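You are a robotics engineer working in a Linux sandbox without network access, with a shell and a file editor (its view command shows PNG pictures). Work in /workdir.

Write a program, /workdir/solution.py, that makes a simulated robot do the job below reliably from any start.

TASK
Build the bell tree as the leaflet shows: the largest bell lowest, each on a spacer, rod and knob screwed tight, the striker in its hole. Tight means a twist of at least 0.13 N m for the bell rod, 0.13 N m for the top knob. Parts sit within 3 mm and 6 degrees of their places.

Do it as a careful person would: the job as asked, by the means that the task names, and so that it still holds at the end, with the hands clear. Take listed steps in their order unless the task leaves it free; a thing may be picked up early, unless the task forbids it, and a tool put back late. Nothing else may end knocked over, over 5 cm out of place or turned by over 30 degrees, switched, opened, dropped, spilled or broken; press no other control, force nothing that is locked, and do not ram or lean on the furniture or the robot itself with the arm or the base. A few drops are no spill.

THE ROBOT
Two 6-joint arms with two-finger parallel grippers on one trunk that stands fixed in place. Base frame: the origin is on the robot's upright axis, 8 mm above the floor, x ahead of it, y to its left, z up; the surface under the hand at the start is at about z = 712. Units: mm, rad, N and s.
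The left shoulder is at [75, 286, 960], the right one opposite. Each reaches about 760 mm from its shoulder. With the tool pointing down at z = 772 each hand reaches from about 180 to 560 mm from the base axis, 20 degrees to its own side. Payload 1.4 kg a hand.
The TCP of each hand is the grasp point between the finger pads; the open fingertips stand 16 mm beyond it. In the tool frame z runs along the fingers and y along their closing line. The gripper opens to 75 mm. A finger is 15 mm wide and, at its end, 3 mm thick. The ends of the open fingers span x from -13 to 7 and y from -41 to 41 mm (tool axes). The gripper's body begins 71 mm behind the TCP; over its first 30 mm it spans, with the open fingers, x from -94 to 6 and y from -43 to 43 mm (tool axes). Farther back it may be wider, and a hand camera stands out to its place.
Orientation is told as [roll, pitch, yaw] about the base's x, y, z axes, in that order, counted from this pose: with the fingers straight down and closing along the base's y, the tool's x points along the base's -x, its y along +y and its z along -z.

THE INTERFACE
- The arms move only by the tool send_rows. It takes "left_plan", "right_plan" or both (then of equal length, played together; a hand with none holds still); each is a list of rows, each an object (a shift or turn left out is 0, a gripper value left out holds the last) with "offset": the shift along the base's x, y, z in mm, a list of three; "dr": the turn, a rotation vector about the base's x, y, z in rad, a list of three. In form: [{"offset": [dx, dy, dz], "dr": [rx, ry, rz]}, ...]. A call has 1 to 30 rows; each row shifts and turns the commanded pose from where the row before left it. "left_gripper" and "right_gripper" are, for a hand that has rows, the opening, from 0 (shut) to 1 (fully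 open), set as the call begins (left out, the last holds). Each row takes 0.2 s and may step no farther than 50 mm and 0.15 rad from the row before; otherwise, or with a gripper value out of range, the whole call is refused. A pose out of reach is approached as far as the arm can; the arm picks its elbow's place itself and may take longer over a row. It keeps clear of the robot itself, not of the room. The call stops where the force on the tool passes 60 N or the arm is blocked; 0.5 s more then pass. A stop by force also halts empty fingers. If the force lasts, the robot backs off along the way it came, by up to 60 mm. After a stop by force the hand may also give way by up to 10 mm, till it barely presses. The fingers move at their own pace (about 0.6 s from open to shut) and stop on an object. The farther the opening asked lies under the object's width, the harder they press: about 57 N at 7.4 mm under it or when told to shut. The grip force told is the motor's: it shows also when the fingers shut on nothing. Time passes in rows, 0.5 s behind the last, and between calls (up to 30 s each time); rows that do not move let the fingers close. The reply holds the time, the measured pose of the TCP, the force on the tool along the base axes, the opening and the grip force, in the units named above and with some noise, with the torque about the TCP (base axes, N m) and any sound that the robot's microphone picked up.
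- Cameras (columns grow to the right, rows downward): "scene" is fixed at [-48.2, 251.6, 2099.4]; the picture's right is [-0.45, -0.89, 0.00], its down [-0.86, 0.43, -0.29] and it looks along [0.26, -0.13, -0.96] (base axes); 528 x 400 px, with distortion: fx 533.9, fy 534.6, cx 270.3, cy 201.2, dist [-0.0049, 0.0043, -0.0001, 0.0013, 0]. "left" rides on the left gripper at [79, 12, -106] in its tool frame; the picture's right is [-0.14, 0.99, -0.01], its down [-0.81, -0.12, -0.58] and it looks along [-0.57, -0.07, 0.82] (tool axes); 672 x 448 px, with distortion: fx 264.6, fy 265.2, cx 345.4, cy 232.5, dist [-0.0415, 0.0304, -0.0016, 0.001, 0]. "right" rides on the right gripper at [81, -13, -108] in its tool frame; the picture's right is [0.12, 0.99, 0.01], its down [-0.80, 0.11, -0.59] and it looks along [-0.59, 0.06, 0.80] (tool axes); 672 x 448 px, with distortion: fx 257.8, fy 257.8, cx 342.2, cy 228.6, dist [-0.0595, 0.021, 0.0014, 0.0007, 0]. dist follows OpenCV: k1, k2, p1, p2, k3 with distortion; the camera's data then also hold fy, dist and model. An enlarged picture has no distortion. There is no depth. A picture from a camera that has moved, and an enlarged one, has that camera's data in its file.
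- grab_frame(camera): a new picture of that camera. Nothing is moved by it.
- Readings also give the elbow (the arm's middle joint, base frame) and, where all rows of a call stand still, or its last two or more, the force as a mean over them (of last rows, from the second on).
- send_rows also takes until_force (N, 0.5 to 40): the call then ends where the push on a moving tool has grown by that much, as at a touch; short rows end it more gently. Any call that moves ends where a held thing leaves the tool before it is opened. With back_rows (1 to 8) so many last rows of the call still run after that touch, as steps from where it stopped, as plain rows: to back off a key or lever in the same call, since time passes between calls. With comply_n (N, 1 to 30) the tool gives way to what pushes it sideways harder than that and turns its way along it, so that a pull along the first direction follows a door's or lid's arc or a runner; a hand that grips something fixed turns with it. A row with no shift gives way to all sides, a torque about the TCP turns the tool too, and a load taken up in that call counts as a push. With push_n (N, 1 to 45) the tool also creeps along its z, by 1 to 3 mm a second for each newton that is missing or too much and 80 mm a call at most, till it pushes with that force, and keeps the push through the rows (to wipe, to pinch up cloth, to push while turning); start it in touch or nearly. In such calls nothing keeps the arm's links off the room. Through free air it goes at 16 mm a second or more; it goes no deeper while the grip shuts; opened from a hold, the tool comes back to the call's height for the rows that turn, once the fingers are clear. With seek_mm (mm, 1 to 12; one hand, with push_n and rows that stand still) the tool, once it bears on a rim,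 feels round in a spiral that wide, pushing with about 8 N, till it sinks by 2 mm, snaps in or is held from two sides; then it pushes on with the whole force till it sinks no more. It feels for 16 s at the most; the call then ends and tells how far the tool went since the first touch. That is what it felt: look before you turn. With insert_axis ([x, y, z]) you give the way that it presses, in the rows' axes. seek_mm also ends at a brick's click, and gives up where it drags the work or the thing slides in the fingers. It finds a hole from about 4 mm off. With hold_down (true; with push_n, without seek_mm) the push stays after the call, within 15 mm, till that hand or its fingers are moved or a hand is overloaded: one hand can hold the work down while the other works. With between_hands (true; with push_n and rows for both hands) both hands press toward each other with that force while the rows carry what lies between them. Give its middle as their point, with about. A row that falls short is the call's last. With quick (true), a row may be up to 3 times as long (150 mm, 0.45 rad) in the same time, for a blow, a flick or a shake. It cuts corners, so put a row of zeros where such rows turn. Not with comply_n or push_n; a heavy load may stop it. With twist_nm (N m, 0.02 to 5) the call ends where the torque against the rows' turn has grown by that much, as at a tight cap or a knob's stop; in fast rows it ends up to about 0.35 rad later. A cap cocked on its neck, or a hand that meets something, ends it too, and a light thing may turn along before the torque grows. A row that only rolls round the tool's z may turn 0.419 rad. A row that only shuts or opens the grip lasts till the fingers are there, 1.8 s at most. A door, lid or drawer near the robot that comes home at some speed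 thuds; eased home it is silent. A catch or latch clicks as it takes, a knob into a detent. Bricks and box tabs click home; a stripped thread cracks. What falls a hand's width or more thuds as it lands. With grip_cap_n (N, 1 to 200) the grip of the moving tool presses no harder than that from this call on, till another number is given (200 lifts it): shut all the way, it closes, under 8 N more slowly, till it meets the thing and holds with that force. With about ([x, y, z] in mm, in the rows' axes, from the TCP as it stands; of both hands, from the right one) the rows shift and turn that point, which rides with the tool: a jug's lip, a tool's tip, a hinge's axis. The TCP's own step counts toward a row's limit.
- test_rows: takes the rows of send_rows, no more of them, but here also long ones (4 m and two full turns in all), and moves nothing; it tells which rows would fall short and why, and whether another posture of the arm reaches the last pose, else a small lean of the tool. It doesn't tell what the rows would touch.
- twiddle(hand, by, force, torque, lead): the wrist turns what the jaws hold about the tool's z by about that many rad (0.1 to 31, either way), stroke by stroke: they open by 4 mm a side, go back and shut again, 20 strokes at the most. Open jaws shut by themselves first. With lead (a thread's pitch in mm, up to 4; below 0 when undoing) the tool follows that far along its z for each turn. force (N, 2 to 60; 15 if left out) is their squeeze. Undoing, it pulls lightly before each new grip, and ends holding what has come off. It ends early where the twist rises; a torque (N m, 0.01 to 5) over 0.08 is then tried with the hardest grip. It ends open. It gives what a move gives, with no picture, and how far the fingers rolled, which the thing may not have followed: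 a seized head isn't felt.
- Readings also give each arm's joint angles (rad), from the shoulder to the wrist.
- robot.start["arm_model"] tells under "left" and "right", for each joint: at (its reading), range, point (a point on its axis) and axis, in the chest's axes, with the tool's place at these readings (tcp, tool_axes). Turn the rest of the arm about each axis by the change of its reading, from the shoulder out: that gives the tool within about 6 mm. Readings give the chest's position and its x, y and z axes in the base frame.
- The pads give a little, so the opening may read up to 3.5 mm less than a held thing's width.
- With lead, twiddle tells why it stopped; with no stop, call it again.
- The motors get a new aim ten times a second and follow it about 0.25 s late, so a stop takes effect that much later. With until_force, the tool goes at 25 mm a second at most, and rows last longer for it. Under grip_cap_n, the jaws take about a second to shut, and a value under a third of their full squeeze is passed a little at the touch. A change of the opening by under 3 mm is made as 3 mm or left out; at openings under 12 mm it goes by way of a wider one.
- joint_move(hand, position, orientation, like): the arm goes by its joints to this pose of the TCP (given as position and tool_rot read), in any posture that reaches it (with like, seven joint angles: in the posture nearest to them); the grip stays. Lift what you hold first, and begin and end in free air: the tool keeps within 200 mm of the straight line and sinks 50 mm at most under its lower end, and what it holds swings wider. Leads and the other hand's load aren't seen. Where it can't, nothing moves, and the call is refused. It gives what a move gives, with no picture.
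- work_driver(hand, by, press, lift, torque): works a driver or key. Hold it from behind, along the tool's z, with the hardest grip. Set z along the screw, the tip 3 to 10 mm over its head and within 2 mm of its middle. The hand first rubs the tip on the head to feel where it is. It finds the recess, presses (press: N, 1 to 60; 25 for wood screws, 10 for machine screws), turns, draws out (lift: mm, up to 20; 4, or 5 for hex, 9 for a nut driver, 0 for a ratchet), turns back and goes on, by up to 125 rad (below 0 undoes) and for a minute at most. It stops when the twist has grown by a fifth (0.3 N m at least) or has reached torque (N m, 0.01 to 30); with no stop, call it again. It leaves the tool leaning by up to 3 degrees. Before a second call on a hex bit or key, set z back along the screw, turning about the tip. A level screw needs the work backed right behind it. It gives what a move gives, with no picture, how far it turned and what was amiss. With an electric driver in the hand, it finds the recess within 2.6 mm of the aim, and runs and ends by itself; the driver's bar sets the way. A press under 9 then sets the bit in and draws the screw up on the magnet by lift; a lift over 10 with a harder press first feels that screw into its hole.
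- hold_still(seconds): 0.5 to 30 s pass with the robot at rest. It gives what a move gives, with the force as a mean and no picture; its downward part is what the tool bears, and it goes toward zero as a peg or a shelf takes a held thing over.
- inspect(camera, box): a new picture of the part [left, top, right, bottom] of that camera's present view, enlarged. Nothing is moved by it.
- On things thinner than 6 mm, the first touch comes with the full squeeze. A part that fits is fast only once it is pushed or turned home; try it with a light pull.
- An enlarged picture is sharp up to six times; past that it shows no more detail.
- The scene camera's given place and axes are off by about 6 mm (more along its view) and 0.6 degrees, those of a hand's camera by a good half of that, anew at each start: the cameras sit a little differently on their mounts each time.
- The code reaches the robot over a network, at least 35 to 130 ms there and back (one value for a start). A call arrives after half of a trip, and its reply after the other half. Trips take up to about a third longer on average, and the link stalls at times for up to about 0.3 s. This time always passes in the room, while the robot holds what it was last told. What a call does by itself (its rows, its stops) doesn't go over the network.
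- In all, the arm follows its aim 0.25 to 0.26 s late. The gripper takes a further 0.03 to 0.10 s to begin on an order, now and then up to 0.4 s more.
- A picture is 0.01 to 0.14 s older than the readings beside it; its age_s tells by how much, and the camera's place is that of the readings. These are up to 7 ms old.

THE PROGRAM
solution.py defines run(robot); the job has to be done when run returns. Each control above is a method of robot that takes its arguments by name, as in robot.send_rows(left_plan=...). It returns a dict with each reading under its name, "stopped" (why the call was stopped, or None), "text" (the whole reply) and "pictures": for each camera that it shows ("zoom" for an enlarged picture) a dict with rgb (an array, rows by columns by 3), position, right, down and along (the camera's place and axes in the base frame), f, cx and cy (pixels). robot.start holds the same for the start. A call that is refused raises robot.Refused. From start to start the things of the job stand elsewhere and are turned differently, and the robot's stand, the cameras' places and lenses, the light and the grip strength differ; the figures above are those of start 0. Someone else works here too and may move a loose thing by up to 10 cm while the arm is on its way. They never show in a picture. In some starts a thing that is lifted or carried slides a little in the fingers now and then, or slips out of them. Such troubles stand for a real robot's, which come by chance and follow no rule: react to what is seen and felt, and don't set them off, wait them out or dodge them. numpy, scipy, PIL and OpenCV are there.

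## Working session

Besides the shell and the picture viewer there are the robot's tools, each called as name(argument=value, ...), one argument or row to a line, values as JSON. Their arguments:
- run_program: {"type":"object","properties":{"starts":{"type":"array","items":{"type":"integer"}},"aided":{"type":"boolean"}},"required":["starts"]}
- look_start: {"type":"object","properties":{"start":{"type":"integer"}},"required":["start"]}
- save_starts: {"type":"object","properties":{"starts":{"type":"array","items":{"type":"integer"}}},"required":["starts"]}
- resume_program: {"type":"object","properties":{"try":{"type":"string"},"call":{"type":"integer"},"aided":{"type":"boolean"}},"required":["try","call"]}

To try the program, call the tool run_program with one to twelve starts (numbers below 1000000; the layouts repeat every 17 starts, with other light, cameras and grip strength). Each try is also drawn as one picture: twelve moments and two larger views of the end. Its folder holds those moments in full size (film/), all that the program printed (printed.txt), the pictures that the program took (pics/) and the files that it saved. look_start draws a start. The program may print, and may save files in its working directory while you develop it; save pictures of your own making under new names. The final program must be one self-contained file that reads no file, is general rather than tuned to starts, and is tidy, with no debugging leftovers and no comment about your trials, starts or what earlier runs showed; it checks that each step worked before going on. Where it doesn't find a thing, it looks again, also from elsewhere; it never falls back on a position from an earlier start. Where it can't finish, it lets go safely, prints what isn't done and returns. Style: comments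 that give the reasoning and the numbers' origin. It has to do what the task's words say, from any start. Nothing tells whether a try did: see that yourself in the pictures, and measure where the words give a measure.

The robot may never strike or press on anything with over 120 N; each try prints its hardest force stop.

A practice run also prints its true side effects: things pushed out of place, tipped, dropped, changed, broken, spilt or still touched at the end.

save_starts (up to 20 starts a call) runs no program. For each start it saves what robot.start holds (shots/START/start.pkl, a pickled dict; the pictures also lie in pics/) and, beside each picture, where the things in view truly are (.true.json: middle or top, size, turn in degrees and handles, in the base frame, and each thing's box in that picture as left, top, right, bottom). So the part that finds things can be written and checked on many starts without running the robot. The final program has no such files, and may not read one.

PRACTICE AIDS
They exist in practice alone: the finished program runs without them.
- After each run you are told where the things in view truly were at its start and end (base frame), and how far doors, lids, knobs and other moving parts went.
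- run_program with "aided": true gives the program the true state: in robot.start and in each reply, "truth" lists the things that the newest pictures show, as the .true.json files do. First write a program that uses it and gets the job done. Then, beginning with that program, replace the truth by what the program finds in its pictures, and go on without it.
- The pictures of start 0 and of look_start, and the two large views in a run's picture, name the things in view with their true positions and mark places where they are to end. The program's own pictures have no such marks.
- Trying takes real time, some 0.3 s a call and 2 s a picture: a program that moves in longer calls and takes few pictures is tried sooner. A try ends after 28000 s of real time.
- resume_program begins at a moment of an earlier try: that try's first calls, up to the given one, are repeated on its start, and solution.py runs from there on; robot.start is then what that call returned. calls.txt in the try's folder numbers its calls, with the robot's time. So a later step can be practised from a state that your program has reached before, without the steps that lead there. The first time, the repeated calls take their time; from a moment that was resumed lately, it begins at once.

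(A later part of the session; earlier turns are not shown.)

```bash
cd /workdir && cat src/i_build.py
```

```text
# ---------------------------------------------------------- building the tree

PITCH = 1.25            # of both threads (M8)
TIGHT = 0.22            # N m as read: the 0.13 asked for, and twice the scatter of the reading on top
BELL_MOUTH = 14.5       # a bell's bore begins this high above its rim; there it rests on its spacer
ROD_FOOT = 22.0         # the height of the rod's foot, on which the first spacer rests
HOLE_DEPTH = 20.0
NUT_START = 1.8         # a nut that is on its thread sinks 3.5 mm before any turn; half of that tells that it is on
FINGER_DEPTH = 66.0     # from the pads to the gripper's body
UPRIGHT = np.radians(1.3)   # leaning less than this, the striker's middle is within 3 mm of its hole's axis
SWING = np.linspace(-1.3, 1.3, 53)      # angles through which a hand may swing round a thread


class Builder(Handling):
    """The steps of the leaflet. Each may be called again after a trouble, and goes on from how things are then."""

    ready = False

    def get_ready(self):
        """Survey the table, and choose for each hand a place to rest from which it has the whole tree in view."""
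        self.first_survey()
        points = self.stud.foot + np.outer([0, 230], UP)
        for arm in self.arms:
            self.park(self.use(arm))
            posts = (self.side_view(arm, points, ARM_FOOT[arm.other.hand], (1.0, 1.4), (far - 60, far))
                     for far in range(560, 380, -20))
            arm.rest = next((post for post in posts if post is not None), arm.rest)
        self.ready = True

    def mounted(self, thing):
        self.tree.append(thing)
        self.room.things = [other for other in self.room.things if not other.same_as(thing)] + [thing]

    def distrust(self, lost):
        lost.match, self.tree = 0.0, [thing for thing in self.tree if thing is not lost]

    def is_there(self, thing, views):
        return bool(views) and self.fit(thing, views, 6, 0.03).match > FAIR_MATCH

    def confirm(self, thing, arm):
        """Check that a picture shows a part at its place; if the first doesn't, it is looked at from elsewhere."""
        if not (self.is_there(thing, [arm.zoom(thing.at(10), 35)]) or self.is_there(thing, self.side_views(thing))):
            raise Lost(thing, "is not seen at its place")

    def found_in_place(self, thing):
        """A part that slipped out of the fingers over its place may have got there by itself."""
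        return self.second_try and self.holding() is None and self.is_there(thing, self.side_views(thing))

    def side_views(self, thing):
        return self.close_ups([(thing.at(10), 20)], slopes=(0.9, 1.35))[0]

    # Screwing. The wrist cannot point straight down out here, so the tilted hand swings round the thread's axis.

    def free_swing(self, arm, tool, centre, opening, gap):
        """The angles between which a hand is free to swing from this pose round an upright through `centre`."""
        joints, room = arm.reachable(np.array([turned(tool, a * UP, centre) for a in SWING]))
        blocked = (room < 0.1) | (arm.elbow_room(joints, opening, self.tree + [self.stud]) < gap)
        return (SWING[blocked & (SWING < 0.01)].max(initial=SWING[0]) + 0.05,
                SWING[blocked & (SWING > -0.01)].min(initial=SWING[-1]) - 0.05)

    def stroke(self, arm, tool, centre, start, end, opening, **options):
        """Set the fingers, then swing. Gives the twist that is read against a clockwise turn."""
        angles = np.r_[[start] * 3, np.linspace(start, end, int(abs(end - start) / 0.138) + 2)[1:], end]
        arm.send(arm.aims_for(arm.model.read_joints(np.array([turned(tool, a * UP, centre) for a in angles]))), opening, **options)
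        return (arm.moment + np.cross(arm.tool[:3, 3] - centre, arm.force) / 1000)[2]

    def run_down(self, arm, tool, centre, opening, travel, twist, grip):
        """Screw a nut down by so many mm, stroke by stroke, or till the twist is reached, which is told. The thread
        hardly locks, so the fingers always open before the hand turns back; they end open."""
        low, high = self.free_swing(arm, tool, centre, opening, 1)
        if high - low < 0.25:
            raise OutOfReach("the hand has no room to turn")
        arm.load, arm.trim, start, friction = None, np.zeros(6), 0.0, 0.0
        while travel > 0:
            # If the twist is still missing near the end, the pads are slipping: the last strokes grip harder.
            felt = self.stroke(arm, tool, centre, start, low, 0, grip_cap_n=grip if travel > 1 else 1.5 * grip)
            advance = self.scale * PITCH * (start - low) / (2 * np.pi)
            tool, travel, start = shifted(tool, -advance * UP), travel - advance, high
            if felt - friction > twist:
                # The reading includes the joints' friction; the stroke's end with open fingers tells that alone.
                self.stroke(arm, tool, centre, low, low + 0.25, opening)
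                friction = self.stroke(arm, tool, centre, low + 0.25, low, opening)
                if felt - friction > twist:
                    return True
            self.stroke(arm, tool, centre, low, high, opening)
        return False

    def screw_on(self, shape, target, seat, best_tilt, spare, twist, grip):
        """Set a nut on its thread and screw it down to its seat and so much more, or till the twist is reached."""
        nut = Thing(shape, seat, UP, self.scale)
        if self.found_in_place(nut):
            self.mounted(nut)
            return False
        arm = self.fetch(shape, target, seat, best_tilt)
        self.insert(arm, target, 0, NUT_START)
        centre, opening = apply(arm.tool, arm.load.foot), arm.load.width() + 13
        travel = (target.top - seat)[2] - 2 * NUT_START + spare
        try:
            return self.run_down(arm, self.hold_at(arm, centre - UP, 0), centre, opening, travel, twist, grip)
        except Trouble as trouble:      # the pads may jump off a nut as it comes tight; it is then gripped anew
            print(f"While screwing on the {shape.name}, {trouble}")
            return False
        finally:
            self.mounted(nut)
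            self.leave_nut(arm, opening)

    def leave_nut(self, arm, opening):
        """Rise, and where the rod is still between the fingers, draw back from it."""
        self.let_go(arm, APPROACH, opening)
        arm.line(shifted(arm.tool, self.step_back(arm.tool)))

    def step_back(self, tool):
        return -40 * unit(tool[:3, 2] * [1, 1, 0]) * (tool[2, 3] < self.tree[0].top[2])

    def tighten(self, nut, level, tilts):
        """Take hold of a nut that is on its thread, at this height on it, and screw it tight."""
        opening, choices = 2 * nut.radius + 12, []
        for arm, tilt, aside in itertools.product(self.arms, np.radians(tilts), (0, -0.4, 0.4, -0.8, 0.8)):
            rotation = tool_rotation(np.arctan2(*(nut.foot - ARM_FOOT[arm.hand])[1::-1]) + aside, tilt)
            tool = pose(rotation, nut.at(level) - rotation @ PAD)
            low, high = self.free_swing(arm, tool, nut.foot, opening, 3)
            choices.append((min(-low, 0.6) + min(high, 0.3) - 0.2 * abs(aside), arm, tool))
        room, arm, tool = max(choices, key=lambda choice: choice[0])
        if room < 0.1:
            raise Trouble(f"no hand has room to tighten the {nut.shape.name}")
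        above = shifted(tool, APPROACH * UP)
        self.use(arm).travel(shifted(above, self.step_back(above)), opening)
        seen = self.fit(nut, [arm.zoom([nut.foot, nut.at(30)], 20)], 9, 0.004)
        if seen.match < FAIR_MATCH:
            self.confirm(nut, arm.other)
            raise Trouble(f"the {arm.hand} camera does not show the {nut.shape.name}")
        try:
            tool = shifted(tool, seen.foot - nut.foot)
            arm.line(shifted(tool, 30 * UP))
            arm.line(tool, 8)
            arm.settle(tool, 1.2, 1.5, PAD)
            if not self.run_down(arm, tool, seen.foot, opening, max((seen.foot - nut.foot)[2], 0) + 3, TIGHT, GRIP):
                raise Trouble(f"the {nut.shape.name} does not come tight")
        finally:
            self.leave_nut(arm, opening)

    # The steps.

    def mount_rod(self):
        if not self.tree:
            self.screw_on(ROD, self.stud, self.stud.foot, SIDE_ON + 0.05, 0.5, 0.12, HARDEST_GRIP)
        # The pads slip on the thin shaft at about the twist asked for, so the foot is gripped for the last bit.
        self.tighten(self.tree[0], 20, (60, 58))

    def thread_on(self, shape):
        rod, below = self.tree[0], self.tree[-1]
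        mouth = self.scale * BELL_MOUTH * (shape in BELLS)
        ring = Thing(shape, (rod.at(self.scale * ROD_FOOT) if below is rod else below.top) - mouth * UP, UP, self.scale)
        if not self.found_in_place(ring):
            deepest = max(ring.foot, rod.top - 100 * UP, key=lambda point: point[2])
            # The more the hand is tilted, the farther the rod's tip can pass between the fingers.
            arm = self.fetch(shape, rod, deepest, np.interp((rod.top - ring.foot)[2], (80, 130), (0.5, 0.85)))
            top = self.insert(arm, rod, mouth, 5)
            tilt = min(angle(arm.load.axis, -UP), SIDE_ON)
            way_down = FINGER_DEPTH / np.cos(tilt) - 8 + (PAD - arm.load.foot) @ arm.load.axis
            with contextlib.suppress(OutOfReach):
                arm.line(self.hold_at(arm, top - min(way_down, (rod.top - deepest)[2]) * UP, 0), 10)
            self.let_go(arm, top[2] + 30 - apply(arm.tool, PAD)[2])
            self.confirm(ring, arm.other)
        self.mounted(ring)

    def mount_knob(self):
        fresh = self.tree[-1].shape is not KNOB
        if not (fresh and self.screw_on(KNOB, self.tree[0], self.tree[-1].top, 0.55, 5, TIGHT, GRIP)):
            self.tighten(self.tree[-1], 12, (25, 35, 45, 55))
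        self.confirm(self.tree[-1], max(self.arms, key=lambda arm: norm(arm.tool[:3, 3] - self.tree[-1].foot)))

    def watch_hole(self, arm):
        """Bring the other hand's camera to where the tree doesn't hide the striker's hole."""
        post = self.side_view(arm.other, self.hole.top + np.outer([0, 55], UP), arm.outlook().place, (0.7, 1.2), (280, 420))
        if post is not None:
            arm.other.travel(post)

    def stand_up(self, arm, striker):
        """The hole lets the striker lean by up to 7 degrees, so it is stood on its flat end. Held lightly, it turns
        between the pads while the hand is shifted till both cameras see it upright."""
        arm.load, tool = None, arm.tool
        arm.set_opening(0, grip_cap_n=LIGHT_GRIP)
        rotation = turn_onto(tool[:3, 1], tool[:3, 1] * [1, 1, 0]) @ tool[:3, :3]
        for _ in range(5):
            views = [camera.zoom([striker.at(20), striker.at(95)], 14) for camera in (arm, arm.other)]
            if not self.locate(striker, views, 10, 0.06, 70) or angle(striker.axis, UP) < UPRIGHT / 2:
                break
            grip = apply(arm.tool, PAD)
            tool = pose(rotation, grip + (UP - striker.axis) * (grip - striker.foot)[2] - rotation @ PAD)
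            arm.line(tool, 2)
            arm.settle(tool, 0.6, 3, PAD)
        # It gets a jolt as the pads come off; fingers that are only just open catch it till it has calmed down.
        for spare in (2, 12):
            arm.set_opening(striker.width() + spare)
        self.let_go(arm, 70, striker.width() + 16)

    def seat_striker(self):
        striker = Thing(STRIKER, self.hole.top - self.scale * HOLE_DEPTH * UP, UP, self.scale)
        if not (self.second_try and self.holding() is None and self.find_slender(striker)):
            for loose in self.loose_things(STRIKER):
                self.find_slender(loose)
            arm = self.fetch(STRIKER, self.hole, striker.foot, 0.5)
            self.watch_hole(arm)
            top = self.insert(arm, self.hole, 0, 4, 0.4, (0.35, 0.6))
            self.bring(arm, top - (HOLE_DEPTH - 7) * UP, 0, 0.8)
            arm.line(self.hold_at(arm, top - (self.scale * HOLE_DEPTH + 2.5) * UP, 0), 3)
            self.stand_up(arm, striker)
        self.mounted(striker)

    def finish_striker(self):
        if self.tree[-1].shape is not STRIKER:
            self.seat_striker()
        striker = self.tree[-1]
        for _ in range(5):
            if not self.find_slender(striker) or norm(striker.at(self.scale * HOLE_DEPTH) - self.hole.top) > 5:
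                raise Lost(striker, "is not seen in its hole")
            if angle(striker.axis, UP) < UPRIGHT:
                return
            grasp = self.plan_grasp(striker)
            if grasp:
                self.watch_hole(self.grip(striker, grasp, LIGHT_GRIP))
                self.stand_up(grasp.arm, striker)
        raise Trouble("the striker leans in its hole")

    def steps(self):
        rings = [(f"the {name}", functools.partial(self.thread_on, shape))
                 for bell in BELLS for name, shape in ((f"{bell.name}'s spacer", SPACER), (bell.name, bell))]
        return [("finding the parts", self.get_ready), ("the rod", self.mount_rod), *rings, ("the knob", self.mount_knob),
                ("the striker", self.finish_striker)]

    def empty_hands(self):
        """Put down what a hand holds, and take both hands out of the way."""
        for arm in self.arms:
            if arm.clearance(arm.joints)[0] < 5:
                with contextlib.suppress(OutOfReach):
                    arm.line(shifted(arm.tool, APPROACH * UP), 10)
            if arm.load is not None:
                self.put_down(arm)
        for arm in sorted(self.arms, key=lambda arm: arm.side * arm.tool[1, 3]):
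            self.park(arm)

    def attempt(self, step, tries=6):
        """After a trouble the hands are emptied, the table is looked over afresh, and the step is tried again."""
        for count in range(1, tries + 1):
            try:
                self.second_try = count > 1
                if self.second_try:
                    self.empty_hands()
                    if self.ready:
                        self.survey_again()
                return step()
            except Trouble as trouble:
                if count == tries:
                    raise
                print(f"Trying again: {trouble}.")
                if isinstance(trouble, Lost):
                    self.distrust(trouble.thing)


def run(robot):
    builder = Builder(robot)
    steps = builder.steps()
    try:
        builder.raise_hands()
        while steps:
            builder.attempt(steps[0][1])
            del steps[0]
        print("The bell tree is built: rod and knob are tight, and the striker stands in its hole.")
    except (Trouble, robot.Refused) as trouble:
        print(f"Giving up: {trouble}. Not done: {', '.join(name for name, _ in steps)}.")
    try:
        builder.empty_hands()
    except (Trouble, robot.Refused) as trouble:
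        print(f"The hands could not be cleared: {trouble}.")
```

```bash
cd /workdir && cat src/h_hands.py
```

```text
# ------------------------------------------------------ gripping and carrying

PAD = np.array([0.0, 0.0, 8.0])     # the middle of the pads' flat ends, which is put on a part's axis
FINGERTIP_CORNERS = box_corners((FINGER_FRONT, FINGER_SECTIONS[0][1]), [0], [FINGER_SECTIONS[0][0]])
YAWS = np.radians(np.arange(-180, 180, 7.5))
TILTS = np.radians(np.arange(-60, 81, 5))
BACK_TILT = np.radians(-22)         # tilted back much farther, the fingers' backs meet a level ground
SIDE_ON = np.radians(62)            # tilted this far, a rod through the pads passes by the gripper's body
APPROACH = 50.0
HOVER = 13.0                        # at this height a held thing and its target are still apart in the pictures
GRIP = 30.0                         # N; with it the pads slip on a nut at about 0.4 N m, which spares the thread
LIGHT_GRIP, HARDEST_GRIP = 1.0, 100.0
USELESS = -9.0                      # the merit of a grasp or posture that will not do

Grasp = collections.namedtuple("Grasp", "merit arm way rotation opening", defaults=[None] * 4)


class Lost(Trouble):
    """A thing is not where or what it was taken to be."""

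    def __init__(self, thing, finding):
        super().__init__(f"the {thing.shape.name} {finding}")
        self.thing = thing


def grasp_pose(thing, rotation):
    """Tool poses, turned like this, with the pads on a thing's sides and the fingertips just off the ground."""
    side_on = angle(rotation[..., 2], -thing.axis) > SIDE_ON
    level = {ROD: np.where(side_on, 75, thing.height - 35), STRIKER: 100 * thing.scale}.get(thing.shape, 10)
    tool = pose(rotation, thing.foot + np.multiply.outer(level, thing.axis) - rotation @ PAD)
    # Only the lower 9 mm of a bell are upright, so there the fingers have to go right down.
    # A standing spacer is taken high, so that its foot shows under the fingers.
    spare = max(1.5, thing.width(UP) / 2 - 5.5) if thing.lying else {SPACER: 6.0, KNOB: 4.0}.get(thing.shape, 1.5)
    low = (apply(tool, FINGERTIP_CORNERS) @ thing.upward).min(-1) - thing.lowest(thing.upward)
    return shifted(tool, np.multiply.outer(np.maximum(spare - low, 0), thing.upward))


def lifted(tool, by):
    """Raise a hand as steeply as it can without moving along its closing line."""
    return shifted(tool, by * unit(UP - tool[..., :3, 1] * tool[..., 2:3, 1]))


def slant_of(load):
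    """The tilt of a hand that holds this load upright."""
    return np.arctan2(-load.axis[0], -load.axis[2])


def carry_pose(load, goal, rotation):
    """Tool poses, turned as nearly as can be like this, that bring a held thing to its goal."""
    now = rotation @ load.axis
    rotation = turn(unit(np.cross(now, goal.axis)) * angle(now, goal.axis)[..., None]) @ rotation
    return pose(rotation, goal.foot - rotation @ load.foot)


def ease(joints, room):
    """How good a posture is: up to 1 for room in the joints, less with the wrist far from straight."""
    return np.where(room > 0.06, np.minimum(room / 0.2, 1) - 0.15 * np.abs(joints[..., 4:]).sum(-1), -np.inf)


class Handling(Workshop):
    """Takes parts and brings them somewhere."""

    second_try = False      # whether the present step has failed before

    def plan_carry(self, arm, load, goals):
        """The best tool rotation with which to take a held thing through these goals, and its merit."""
        rotations = turn(YAWS[:, None] * goals[0].axis) @ turn_onto(load.axis, goals[0].axis)
        joints, room = arm.reachable(np.array([carry_pose(load, goal, rotations) for goal in goals]))
        merit = ease(joints, room).min(0) - 5 * np.abs(rotations[:, 2, 1])      # the closing line should be level
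        best = None, USELESS
        for k in np.argsort(-merit):
            if merit[k] > best[1]:
                gap = arm.elbow_room(joints[:, k], load.width() + 10, self.tree[:1] + [self.stud]).min()
                total = merit[k] - 0.25 * max((10 if load.shape is STRIKER else 6) - gap, 0)    # the tree rocks at a touch
                if gap > 3 and total > best[1]:
                    best = rotations[k], total
        return best

    def plan_grasp(self, thing, goals=(), best_tilt=0.4):
        """The grasp that serves best both to take a thing and to bring it to its goals, if there is any."""
        def for_room(gap):
            return np.interp(gap, (0, 5, 10), (0, 3, 3 + thing.slender))

        best = Grasp(USELESS)
        turned_round = Thing(thing.shape, thing.top, -thing.axis, thing.scale)
        ways = [thing, turned_round] if thing.shape is SPACER and thing.lying else [thing]
        # From all sides a standing thing lies alike in the fingers; a lying one is taken by its sides or its ends.
        sides = np.arctan2(*thing.axis[1::-1]) + np.pi / 2 * np.arange(4)[:, None] if thing.lying else [YAWS]
        for (far, arm), way, yaws, tilt in itertools.product(enumerate(self.arms_by_nearness(thing.foot)), ways, sides, TILTS):
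            tools = grasp_pose(way, turn_onto(UP, way.upward) @ tool_rotation(yaws, tilt))
            load = way.carried(inverse(tools[0]))
            slant = slant_of(load) if goals else tilt
            # The hand's camera has to see the held thing's foot, and what is under it.
            if load.width() > FULL_OPENING - 12 or (goals and (abs(load.axis[1]) > 0.7 or not 0.1 < slant < 1.8)):
                continue
            joints, room = arm.reachable(np.array([lifted(tools, up) for up in (4, 25, APPROACH)]))
            merit = ease(joints, room).min(0) - 0.6 * far - 1.5 * abs(slant - best_tilt)
            if self.second_try:     # so as not to fail in the same way again
                merit -= 0.7 * arm.random.random() + 0.4 * arm.random.random(len(yaws))
            if goals and merit.max() + 1 + for_room(np.inf) > best.merit:
                rotation, gain = self.plan_carry(arm, load, goals)
                merit += -np.inf if rotation is None else gain
            for spare, price in ((12, 0), (7, 0.8)):
                some = np.nonzero(merit + for_room(np.inf) - price > best.merit)[0]
                if len(some):
                    opening = load.width() + spare
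                    gap = arm.elbow_room(joints[:, some].reshape(-1, 6), opening, [thing]).reshape(3, -1).min(0)
                    total = np.where(gap > 1 - 1.5 * self.second_try, merit[some] - price + for_room(gap), USELESS)
                    if total.max() > best.merit:
                        best = Grasp(total.max(), arm, way, tools[some[total.argmax()], :3, :3], opening)
        return best if best.arm else None

    def behind_beam(self, arm, tool, thing):
        """Close to the robot, its beam comes between the hand's camera and the fingertips."""
        sight = np.linspace(arm.outlook(tool).place, thing.middle, 40)
        return (self.room.beam.distance(sight) < np.linspace(2, thing.radius + 4, 40)).any()

    def look_at(self, arm, thing):
        """Correct a thing's pose by one enlarged picture, from where the hand is."""
        pivot = np.clip((apply(arm.tool, PAD) - thing.foot) @ thing.axis, 10, thing.height - 9)
        view = arm.zoom([thing.at(max(pivot - 80, 0)), thing.at(pivot + 10)], thing.radius + 8)
        lean = 0.1 if thing.lying else {ROD: 0.004, SPACER: 0.004}.get(thing.shape, 0.02)
        return self.locate(thing, [view], 9, lean, pivot)

    def grip(self, thing, grasp, force=GRIP):
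        """Close the fingers on a thing, looking at it again at each stage of the way down."""
        _, arm, way, rotation, opening = grasp
        thing.foot, thing.axis, width = way.foot, way.axis, way.width(rotation[:, 1])
        rise = APPROACH * (3 if thing.shape is ROD and not thing.lying else 1)
        above = lifted(grasp_pose(thing, rotation), rise)
        hidden = self.behind_beam(arm, above, thing)
        there = hidden and self.locate(thing, self.close_ups([(thing.at(10), thing.radius)], arm=arm)[0], 9, 0.1)
        self.use(arm).travel(above, opening)
        if not (there if hidden else self.look_at(arm, thing)):
            raise Lost(thing, "is no longer where it was")
        if rise > APPROACH:
            arm.line(lifted(grasp_pose(thing, rotation), APPROACH))
            self.look_at(arm, thing)
        tool = grasp_pose(thing, rotation)
        arm.line(lifted(tool, 24))
        arm.settle(lifted(tool, 24), (opening - width) / 4, 8, PAD)
        arm.line(tool, 6)
        if not self.behind_beam(arm, tool, thing):
            self.look_at(arm, thing)        # from so low it may not show well; then the fingers tell if it is there
        arm.settle(grasp_pose(thing, rotation), 2, 1.2 if thing.shape in BELLS or thing.lying else 2.2, PAD)
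        arm.send([arm.aim] * (4 if force > 8 else 10), 0, grip_cap_n=force)     # a light grip closes slowly
        closed = arm.opening
        if not -3.5 < closed - width < 1.5:
            self.let_go(arm, rise, opening)
            raise Lost(thing, f"is {width:.1f} mm wide, but the fingers closed to {closed:.1f} mm")
        return arm

    def pick(self, thing, grasp):
        arm = self.grip(thing, grasp)
        self.room.things.remove(thing)
        load = thing.carried(inverse(arm.tool))
        centred = [1, abs(load.axis[1]) > 0.7, 1]       # the pads centre what they take by its sides
        arm.load = Thing(load.shape, load.foot * centred, load.axis * centred, load.scale)
        arm.line(lifted(arm.tool, APPROACH), 10)
        arm.trim = joint_angles(arm.hand, arm.aim) - arm.joints
        return arm

    def let_go(self, arm, rise, opening=None):
        """Stop pressing, open the fingers a little and draw them up off the thing."""
        arm.load, arm.trim = None, np.zeros(6)
        arm.send(arm.aims_for(np.array([arm.joints] * 3)), opening or arm.opening + 13)
        arm.line(shifted(arm.tool, rise * UP), 12)

    def free_places(self, arm, load):
        """Poses on the mat, well off all else, in which a hand can put this load down, each with the tool's pose."""
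        mat = self.room.mat
        for _ in range(1500):
            spot = apply(mat.frame, [*arm.random.uniform(-1, 1, 2) * (mat.half - 40), 0])
            standing = load.shape in BELLS or (load.shape is not STRIKER and arm.random.random() < 0.3)
            axis = UP if standing else unit([*arm.random.normal(size=2), 0])
            place = Thing(load.shape, spot - load.height / 2 * axis, axis, load.scale)
            place.foot += (mat.top - place.lowest(UP)) * UP
            along = np.linspace(place.foot, place.top, 2 + 8 * load.slender) * [1, 1, 0] + (mat.top + 10) * UP
            if mat.beyond(along).max() < -25 and self.room.distance(along, [mat, self.room.table]).min() > load.radius + 35:
                rotation, _ = self.plan_carry(arm, load, [place.carried(pose(place=up * UP)) for up in (APPROACH, 8)])
                if rotation is not None and abs(rotation[2, 1]) < 0.2:
                    yield place, carry_pose(load, place, rotation)

    def put_down(self, arm, goals=(), best_tilt=0.4):
        """Put the load down at a free place: of some, the one from which it is best taken on to its goals."""
        def merit(choice):
            grasp = self.plan_grasp(choice[0], goals, best_tilt)
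            return grasp.merit if grasp else USELESS

        load = arm.load
        # What the hand cannot tilt back far enough for is set down leaning, and turns flat between the pads.
        if load.shape in (*BELLS, STRIKER):
            short = BACK_TILT + np.pi / 2 * (load.shape is STRIKER) - slant_of(load)
            load = load.carried(turned(pose(), [0, max(short, 0), 0], PAD if load.slender else load.middle))
        choices = list(itertools.islice(self.free_places(arm, load), 40 if goals else 5))
        if not choices:
            raise Trouble(f"there is no free place for the {load.shape.name}")
        place, tool = max(choices, key=merit)
        self.use(arm).travel(shifted(tool, (APPROACH + place.lowest(UP) - arm.load.carried(tool).lowest(UP)) * UP))
        arm.line(shifted(tool, 8 * UP), 8)
        arm.settle(shifted(tool, 8 * UP), 2, 2.5, PAD)
        arm.line(shifted(tool, -3 * UP), 3)
        self.room.things.append(place)
        self.let_go(arm, APPROACH + max(0, (place.top - tool[:3, 3])[2]))

    def side_view(self, arm, points, other_eye, slopes, distances):
        """A pose from which a hand's camera sees these points from its own side, across the other one's view."""
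        def across(toward):
            level = unit(toward * [1, 1, 0])
            return (np.abs(level @ unit((other_eye - points[0]) * [1, 1, 0])) < 0.6) & (arm.side * level[..., 1] > 0.3)

        return arm.viewpoint(points, slopes, distances, across)

    def sight_load(self, arm, view, mouth):
        """The held thing as a picture shows it. It may have slid or turned in the fingers, which is noted."""
        expected = arm.load.carried(arm.tool)
        for reach, lean, enough in ((8, 0.04, GOOD_MATCH if view.hand == arm.hand else FAIR_MATCH), (16, 0.2, GOOD_MATCH)):
            held = self.fit(expected, [view], reach, lean, mouth)
            if held.match > enough:
                if held.shape is STRIKER:       # its thin shaft tells nothing of depth, only the plane that it lies in
                    ray, across = unit([held.foot - view.place, np.cross(held.axis, held.foot - view.place)])
                    held.foot += ray * (ray @ (expected.foot - held.foot))
                    held.axis = unit(expected.axis - across * (across @ expected.axis))
                grip = apply(arm.tool, PAD)
                # The other camera tells its direction well, but its place only as well as the two arms agree.
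                now = held if view.hand == arm.hand else expected.carried(turned(pose(), np.cross(expected.axis, held.axis), grip))
                arm.load = now.carried(inverse(arm.tool))
                return held
        return None

    def sight_gap(self, arm, camera, target, mouth):
        """The way from a target's top to the held thing's mouth as one camera sees it, with its covariance."""
        # The rod's bright tip hardly shows against the wall; a part that sits close under it serves as a mark too.
        marks = [target] + [part for part in self.tree[1:][-1:] if norm(part.top - target.top) < 45]
        view = camera.zoom([marks[-1].top - 15 * UP, apply(arm.tool, arm.load.at(22))], max(arm.load.radius, 12) + 6)
        held = self.sight_load(arm, view, mouth)
        if held is None:
            return None
        for mark in marks:
            seen = self.fit(mark, [view], 8, 0.004, mark.height, [held])
            if seen.match > FAIR_MATCH:
                depth = 0.015 * (seen.top - view.place)     # told by size alone, so to a percent or two
                return (held.at(mouth) - seen.top + mark.top - target.top,
                        held.doubt + seen.doubt + np.outer(depth, depth) + 0.15 ** 2 * np.eye(3))
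        return None

    def hold_at(self, arm, point, mouth):
        """The tool pose, turned as now, that holds the load upright with its mouth at a point."""
        return carry_pose(arm.load, arm.load.upright(point - mouth * UP), arm.tool[:3, :3])

    def bring(self, arm, point, mouth, within):
        tool = self.hold_at(arm, point, mouth)
        arm.line(tool, 7)
        arm.settle(tool, within, 2.5, arm.load.at(mouth))

    def align(self, arm, target, mouth, within):
        """Bring the held thing's mouth (a height on its axis) over a target's top, and give that top's place as
        this arm reckons. Each camera shows both at once, so what is left of the arms' errors drops out."""
        top, doubt = target.top, 4.0 ** 2 * np.eye(3)
        for _ in range(5):
            self.bring(arm, top + (mouth + HOVER) * UP, mouth, within)
            gaps = [gap for gap in [self.sight_gap(arm, camera, target, mouth) for camera in (arm.other, arm)] if gap]
            held = arm.load.carried(arm.tool)
            gaps.append((held.at(mouth) - top, doubt + 0.8 ** 2 * np.eye(3)))       # a move adds the joints' play
            doubt = inverse(sum(inverse(own) for _, own in gaps))
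            gap = doubt @ sum(inverse(own) @ gap for gap, own in gaps)
            top = held.at(mouth) - gap
            if len(gaps) > 1 and norm(gap[:2]) < 2.5 * within and angle(held.axis, UP) < 0.03:
                break
        if np.trace(doubt[:2, :2]) > 4.0 ** 2:
            raise Trouble(f"neither camera shows the {arm.load.shape.name} over the {target.shape.name}")
        return top

    def insert(self, arm, target, mouth, depth, within=0.7, sways=(0.5, 1.2, 2.0)):
        """Lower the held thing onto or into a target, till its mouth is this deep; gives the target's top."""
        for _ in range(6):
            top = self.align(arm, target, mouth, within)
            self.bring(arm, top + 4.5 * UP, mouth, within)
            arm.line(self.hold_at(arm, top - (2 * depth + 2.5) * UP, mouth), 3)
            # If it rests on the rim: press lightly, and push it round in growing circles till it slips in.
            for sway in (*sways, None):
                if apply(arm.tool, arm.load.at(mouth))[2] < top[2] - depth:
                    return top
                if sway:
                    self.wiggle(arm, self.hold_at(arm, top - 2 * UP, mouth), arm.load.at(mouth), sway)
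            arm.line(self.hold_at(arm, top + (mouth + HOVER + 6) * UP, mouth), 6)
        raise Trouble(f"the {arm.load.shape.name} does not go onto the {target.shape.name}")

    def wiggle(self, arm, tool, point, sway):
        share = np.r_[np.linspace(0.4, 1, 14), 0, 0]
        around = 0.9 * np.arange(len(share))
        forces = np.column_stack([sway * share * np.cos(around), sway * share * np.sin(around), np.full(len(share), -1.5)])
        joints = arm.model.read_joints(tool)
        arm.send(arm.aims_for(joints + arm.lead(joints, point, forces)))

    def holding(self):
        return next((arm for arm in self.arms if arm.load is not None), None)

    def take_one(self, goals, best_tilt):
        """Of like things the one nearest to the robot goes first, since that clears the way to the others.
        One that lies awkwardly is first put where it can be taken better."""
        shape = goals[0].shape
        for _ in range(4):
            things = sorted(self.loose_things(shape), key=lambda thing: (thing.lying, thing.foot[0]))
            for wanted, thing in itertools.product((goals, ()), things):
                grasp = self.plan_grasp(thing, wanted, best_tilt if wanted else 0.2)
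                if grasp and wanted:
                    return self.pick(thing, grasp)
                if grasp:
                    self.put_down(self.pick(thing, grasp), goals, best_tilt)
                    break
            else:
                break
        raise Trouble(f"no hand can get at the {shape.name}" if things else f"no {shape.name} has been found")

    def fetch(self, shape, target, last, best_tilt):
        """Take a loose thing and hold it upright over a target, in a posture that also brings its foot to `last`."""
        goals = [Thing(shape, foot, UP, self.scale) for foot in (target.top + 40 * UP, last + 4 * UP)]
        arm = self.holding() or self.take_one(goals, best_tilt)
        rotation, _ = self.plan_carry(arm, arm.load, goals)
        if rotation is None:
            raise Trouble(f"the {shape.name} cannot be brought to its place as it lies in the fingers")
        self.use(arm).travel(carry_pose(arm.load, goals[0], rotation))
        return arm
```

```bash
cd /workdir && cat src/g_find.py
```

```text
# ---------------------------------------------------------- finding the parts

# Poses of the left hand (x, y, z, then yaw, tilt and roll in degrees; mirrored for the right one) from which the
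# whole table is seen, and in which every joint takes angles far enough apart to tell its error from the others'.
SURVEY_POSES = [(290, 480, 1010, -60, -10, 5), (300, 400, 1010, -40, -10, 20), (340, 330, 1010, -50, -5, 5),
                (240, 220, 1060, -70, 25, 10), (250, 160, 1010, -70, -5, 20), (450, -20, 1010, -20, 35, 20),
                (300, -50, 1010, -10, 35, -25), (400, -80, 1060, 40, -10, -25), (240, 20, 1010, 60, -10, -20),
                (350, 190, 1010, 60, -10, -15), (320, 210, 1060, 80, 0, -15), (450, 210, 1010, 10, 40, -20),
                (290, 270, 1010, 40, -5, -10), (280, 330, 1060, 40, 10, -10), (300, 360, 1010, 80, 0, -10),
                (290, 450, 1010, 10, 15, -15), (400, 380, 1010, -15, 5, -5)]
BASE_HALF, BASE_HEIGHT = np.array([50.0, 85.0]), 24.0
BATTENS = BASE_HALF + 11        # the base is wedged between four low battens


def calibrate_on_parts(models, leeway, things, close_ups, on_mat):
    """Second stage, from the close-ups: each part is at one place, and those that stand on the mat are upright
    and on one level. This levels the whole picture of the table. Gives the parts' scale and the mat's height."""
    scale = np.median([thing.scale for thing in things if thing.shape in BELLS])
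    rows = []
    for k, (thing, views) in enumerate(zip(things, close_ups)):
        sized = Thing(thing.shape, thing.foot, thing.axis, scale)
        for view in views:
            seen = refine(search([sized], [view], sized.foot, 5, 0)[0], [view], sized, (20, 20, 0.2, 1e-4), pivot=10)
            if seen.match > GOOD_MATCH and thing.shape in (SPACER, *BELLS):
                seen = seen.carried(inverse(view.frame))
                rows.append((k, HANDS.index(view.hand), view.joints, view.play, seen.middle, seen.axis, seen.height))
    index, side, joints, play, middles, axes, heights = map(np.array, zip(*rows))
    before, level = np.r_[models["left"].errors, models["right"].errors], np.array(on_mat)[index]

    def errors(state):
        return (before + leeway @ state[:len(before)]).reshape(2, -1)

    def misses(state):
        frames = np.zeros((len(index), 4, 4))
        for k, (hand, own) in enumerate(zip(HANDS, errors(state))):
            frames[side == k] = models[hand].true_pose(joints[side == k], play[side == k], own) @ models[hand].mount(own)
        reach = (frames[:, :3, :3] @ middles[..., None])[..., 0] * (1 + state[-2] / 100)
        off = frames[:, :3, 3] + reach - state[len(before):-2].reshape(-1, 3)[index]
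        off -= 0.6 * unit(reach) * np.sum(off * unit(reach), 1, keepdims=True)      # the depth is known less well
        lean = (frames[:, :3, :3] @ axes[..., None])[level, :2, 0]
        feet = state[len(before) + 2:-2:3][index] - heights / 2
        return np.r_[state[:len(before)] / 4, off.ravel() / 0.5, lean.ravel() / 0.01, (feet[level] - state[-1]) / 0.5]

    first = np.r_[0 * before, np.ravel([thing.middle for thing in things]), 0, TABLE_HEIGHT + MAT_THICKNESS]
    state = least_squares(misses, least_squares(misses, first, max_nfev=4).x, loss="cauchy", f_scale=2, max_nfev=12).x
    for hand, own in zip(HANDS, errors(state)):
        models[hand].errors = own
    return scale * (1 + state[-2] / 100), state[-1]


def explains(thing, spot):
    """Whether a lump lies on a thing's axis, seen from above."""
    return norm((np.linspace(thing.at(10), thing.at(thing.height - 10), 20) - spot[0])[:, :2]).min() < 9


class Workshop:
    """Both arms, and what they know of the table."""

    def __init__(self, robot):
        self.room = Room()
        self.arms = [Arm(robot, hand, self.room) for hand in HANDS]
        self.arms[0].other, self.arms[1].other = self.arms[::-1]
        self.models = {arm.hand: arm.model for arm in self.arms}
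        self.scale, self.overviews = 0.96, 0
        self.stud = self.hole = None
        self.tree = []      # the parts mounted so far, the rod first

    def park(self, arm):
        if norm((arm.joints - arm.model.read_joints(arm.rest)) * JOINT_LEVER) > 25:
            arm.travel(arm.rest)

    def use(self, arm):
        self.park(arm.other)
        return arm

    def arms_by_nearness(self, point):
        return sorted(self.arms, key=lambda arm: norm(point - ARM_FOOT[arm.hand]))

    def find_fingertips(self, arm):
        """Measure where the camera sits against the fingertips; a wide and a narrow opening give the depth."""
        for yaw, tilt in ((0.6, 0.4), (0.9, 0.6), (0.2, 0.7), (0.4, 0.2)):
            arm.travel(pose(tool_rotation(yaw * arm.side, tilt), (310, 360 * arm.side, 1040)))
            sightings = []
            for opening in (FULL_OPENING, 19):
                arm.set_opening(opening)
                for side in (-1, 1):
                    tip = finger_end(side, arm.opening)
                    sightings.append((tip, find_finger_end(arm.zoom(apply(arm.tool, tip), 5), side)))
            if all(sight is not None for _, sight in sightings) and arm.model.fit_mount(sightings) < 0.6:
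                return
            arm.model.mount_shift = np.zeros(3)
        raise Trouble(f"the {arm.hand} camera does not show its fingertips clearly")

    def overview(self):
        """Pictures of the whole table from both hands, with their masks of mat and things. Each later overview
        is taken from somewhat other places."""
        views, masks, stray = [], [], 20 * (self.overviews > 0)
        self.overviews += 1
        for arm in self.arms:
            self.use(arm).set_opening(2)       # shut fingers hide the least
            own = []
            for x, y, z, yaw, tilt, roll in SURVEY_POSES:
                tool = pose(tool_rotation(*np.radians([arm.side * yaw, tilt, arm.side * roll])), (x, arm.side * y, z))
                tool = shifted(tool, stray * arm.random.uniform([-1, -1, 0], 1))
                joints, room = arm.reachable(tool)
                if room > 0 and arm.clearance(joints)[0] > FREE_WAY:
                    arm.travel(tool)
                    own.append(arm.picture())
            views += own
            masks += colour_masks(own)
        return views, *zip(*masks)

    def place_furniture(self, views, mat_masks, thing_masks, points, heights):
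        room = self.room
        room.mat = mat_slab(views, mat_masks, heights)
        room.beam, room.leaflet = beam_slab(views), leaflet_slab(points, room.mat)
        # The table begins some 60 mm before the mat; walls stand 220 mm or more beyond its ends.
        room.table = Slab(room.mat.frame @ pose(place=(150, 0, -MAT_THICKNESS)), room.mat.half + [205, 200])
        room.walls = [Slab(room.mat.frame @ pose(place=(0, side * (room.mat.half[1] + 390), 1000)), (900, 200), 1500)
                      for side in (-1, 1)]
        room.battens = Slab(pose(room.mat.frame[:3, :3], base_middle(views, thing_masks, room.mat)), self.scale * BATTENS)

    def raise_hands(self):
        for arm in self.arms:
            x, y, z = arm.tool[:3, 3]
            arm.line(pose(tool_rotation(0, 0.3), (min(x, 350), y, max(z, 1010))), step=30)

    def first_survey(self):
        """Calibrate the arms, and find the furniture and the parts."""
        room = self.room
        room.know_nothing()
        for arm in sorted(self.arms, key=lambda arm: -arm.side * arm.tool[1, 3]):
            self.find_fingertips(arm)
        views, *masks = self.overview()
        points, leeway = calibrate(self.models, views)
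        self.place_furniture(views, *masks, points, TABLE_HEIGHT + np.arange(-15, 50, 5))
        spots = lumps(views, masks[1], room)
        self.mark_unknown(spots)
        close_ups = self.close_ups(spots)
        things = [identify(*spot, seen, PARTS, self.scale, 0.03) for spot, seen in zip(spots, close_ups)]
        sure = [k for k, thing in enumerate(things) if thing is not None]
        on_mat = [things[k].axis[2] > 0.996 and room.mat.beyond(things[k].foot) < -5 for k in sure]
        if sum(on_mat) < 4 or not any(things[k].shape in BELLS for k in sure):
            raise Trouble("too few parts are recognised on the mat")
        before = np.array([view.frame for view in views])
        self.scale, height = calibrate_on_parts(self.models, leeway, [things[k] for k in sure],
                                                [close_ups[k] for k in sure], on_mat)
        for view in itertools.chain(views, *close_ups):
            self.models[view.hand].correct(view)
        change = np.mean([view.frame for view in views] @ inverse(before), axis=0)
        self.place_furniture(views, *masks, apply(change, points), [height])
        self.take_stock([(apply(change, middle), radius) for middle, radius in spots], close_ups)
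        spots = lumps(views, masks[1], room)
        self.mark_unknown(spots)
        self.find_base()
        self.look_again(spots)
        for _ in range(2):
            if self.missing():
                self.survey_again()

    def survey_again(self):
        """Look the table over for things that have moved."""
        views, _, masks = self.overview()
        self.look_again(lumps(views, masks, self.room))

    def look_again(self, spots):
        """Take new close-ups of the lumps that no known thing explains, and of the loose things that are in doubt.
        These stay obstacles till the close-ups have shown that they are gone."""
        room = self.room
        doubtful = [thing for thing in self.loose_things() if thing.shape is not HOLDER and (
            thing.match < (GOOD_MATCH if thing.slender else SURE_MATCH) or not any(explains(thing, spot) for spot in spots))]
        doubtful = [thing for thing in doubtful if not (thing.slender and self.find_slender(thing))]
        sure = [thing for thing in room.things if thing not in doubtful]
        spots = [spot for spot in spots if not any(explains(thing, spot) for thing in sure)]
        places = spots + [(thing.at(10), thing.radius) for thing in doubtful if not any(explains(thing, spot) for spot in spots)]
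        self.mark_unknown(spots)
        close_ups = self.close_ups(places)
        room.things = sure
        self.take_stock(places, close_ups)
        self.mark_unknown(spots)

    def loose_things(self, shape=None):
        return [thing for thing in self.room.things if thing not in self.tree + [self.stud] and shape in (None, thing.shape)]

    def find_slender(self, thing):
        return self.locate(thing, self.close_ups([(thing.at(70), 55)], slopes=(0.7, 1.2))[0], 10, 0.08, 70)

    def missing(self):
        return PARTS - collections.Counter(thing.shape for thing in self.room.things)

    def mark_unknown(self, spots):
        """A lump that is no known thing is an obstacle. While the rod or the striker is missing, any small one may
        be its foot, and so be 200 mm tall."""
        tall = any(shape in self.missing() for shape in (ROD, STRIKER))
        self.room.unknown = [Slab(pose(place=middle + 205 * UP), (20, 20), 300) if tall and radius < 19
                             else Slab(pose(place=middle + 10 * UP), (radius, radius)) for middle, radius in spots
                             if all(thing.distance(middle) > radius for thing in self.room.things)]

    def take_stock(self, spots, close_ups):
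        """Name the lumps. Where more of them look like a part than the set has, the best ones count."""
        room = self.room
        found = [identify(*spot, views, self.missing(), self.scale, 1e-4, self.hiders(spot[0])) for spot, views in zip(spots, close_ups)]
        for thing in sorted(filter(None, found), key=lambda thing: -thing.match):
            if thing.shape in self.missing() and all(norm(thing.middle - other.middle) > 10 for other in room.things):
                room.things.append(thing)
                if thing.shape is HOLDER and STRIKER in self.missing():
                    room.things.append(Thing(STRIKER, [*thing.foot[:2], room.mat.top], UP, self.scale))
                    room.things[-1].match = thing.match

    def find_base(self):
        """The stud sits 10 mm left of the base's middle, the striker's hole 65 mm right of it."""
        room = self.room
        top = np.r_[room.battens.frame[:2, 3], room.mat.top + self.scale * BASE_HEIGHT]
        room.base = Slab(pose(room.mat.frame[:3, :3], top), self.scale * BASE_HALF + 2)
        self.stud, self.hole = (Thing(shape, apply(room.base.frame, self.scale * np.array(place)), UP, self.scale)
                                for shape, place in ((STUD, (0, 10, 0)), (HOLE, (0, -65, -1))))
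        for thing in (self.stud, self.hole):
            if not any(self.locate(thing, self.close_ups([(thing.middle, 10)])[0], 14, 0.002, 0) for _ in range(3)):
                raise Trouble(f"the {thing.shape.name} is not to be seen on the base")
        room.things.append(self.stud)

    def hiders(self, middle, thing=None):
        """What may hide the edges of a thing at this spot. The mat and the base are taken a little low."""
        found = [Slab(shifted(slab.frame, -3 * UP), slab.half) for slab in (self.room.mat, self.room.base)
                 if slab and (slab.beyond(middle) > 0 or middle[2] > slab.top + 25)]
        if thing is not None:
            found += [other for other in self.room.things if not other.same_as(thing) and other.distance(middle) < 120]
            found += [arm for arm in self.arms if norm(middle - arm.tool[:3, 3]) < 120]
        return found

    def fit(self, thing, views, reach, lean, pivot=10, more=()):
        return best_fit(thing, views, reach, lean, pivot, self.hiders(thing.at(pivot), thing) + list(more))

    def locate(self, thing, views, reach, lean, pivot=10):
        """Correct a known thing's pose from pictures; tells whether it is there."""
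        found = self.fit(thing, views, reach, lean, pivot) if views else None
        if found is None or found.match < GOOD_MATCH:
            return False
        thing.foot, thing.axis, thing.match = found.foot, found.axis, found.match
        return True

    def close_ups(self, spots, count=2, slopes=(0.1, 0.7), arm=None):
        """For each spot (middle and radius), enlarged pictures from different sides."""
        views = [[] for _ in spots]
        nearest = [arm or self.arms_by_nearness(middle)[0] for middle, _ in spots]

        def new_side(k, toward):
            return np.all([angle(toward, view.place - spots[k][0]) > 0.5 for view in views[k]], axis=0)

        for k in sorted(range(len(spots)), key=lambda k: spots[k][0][1]):
            arm = self.use(nearest[k])
            for _ in range(count - len(views[k])):
                tool = arm.viewpoint(spots[k][0], slopes, (200, 340), functools.partial(new_side, k))
                if tool is None:
                    tool = arm.viewpoint(spots[k][0], (0, 1.2), (160, 450), functools.partial(new_side, k))
                if tool is None:
                    break
                try:
                    arm.travel(tool)
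                except OutOfReach:
                    continue
                for j, (middle, radius) in enumerate(spots):
                    toward = arm.outlook().place - middle
                    if j == k or (nearest[j] is arm and len(views[j]) < count and norm(toward) < 380 and new_side(j, toward)
                                  and slopes[0] < angle(toward, UP) < slopes[1] and arm.sees(middle, radius + 8)):
                        views[j].append(arm.zoom(middle, radius + 15))
        return views
```

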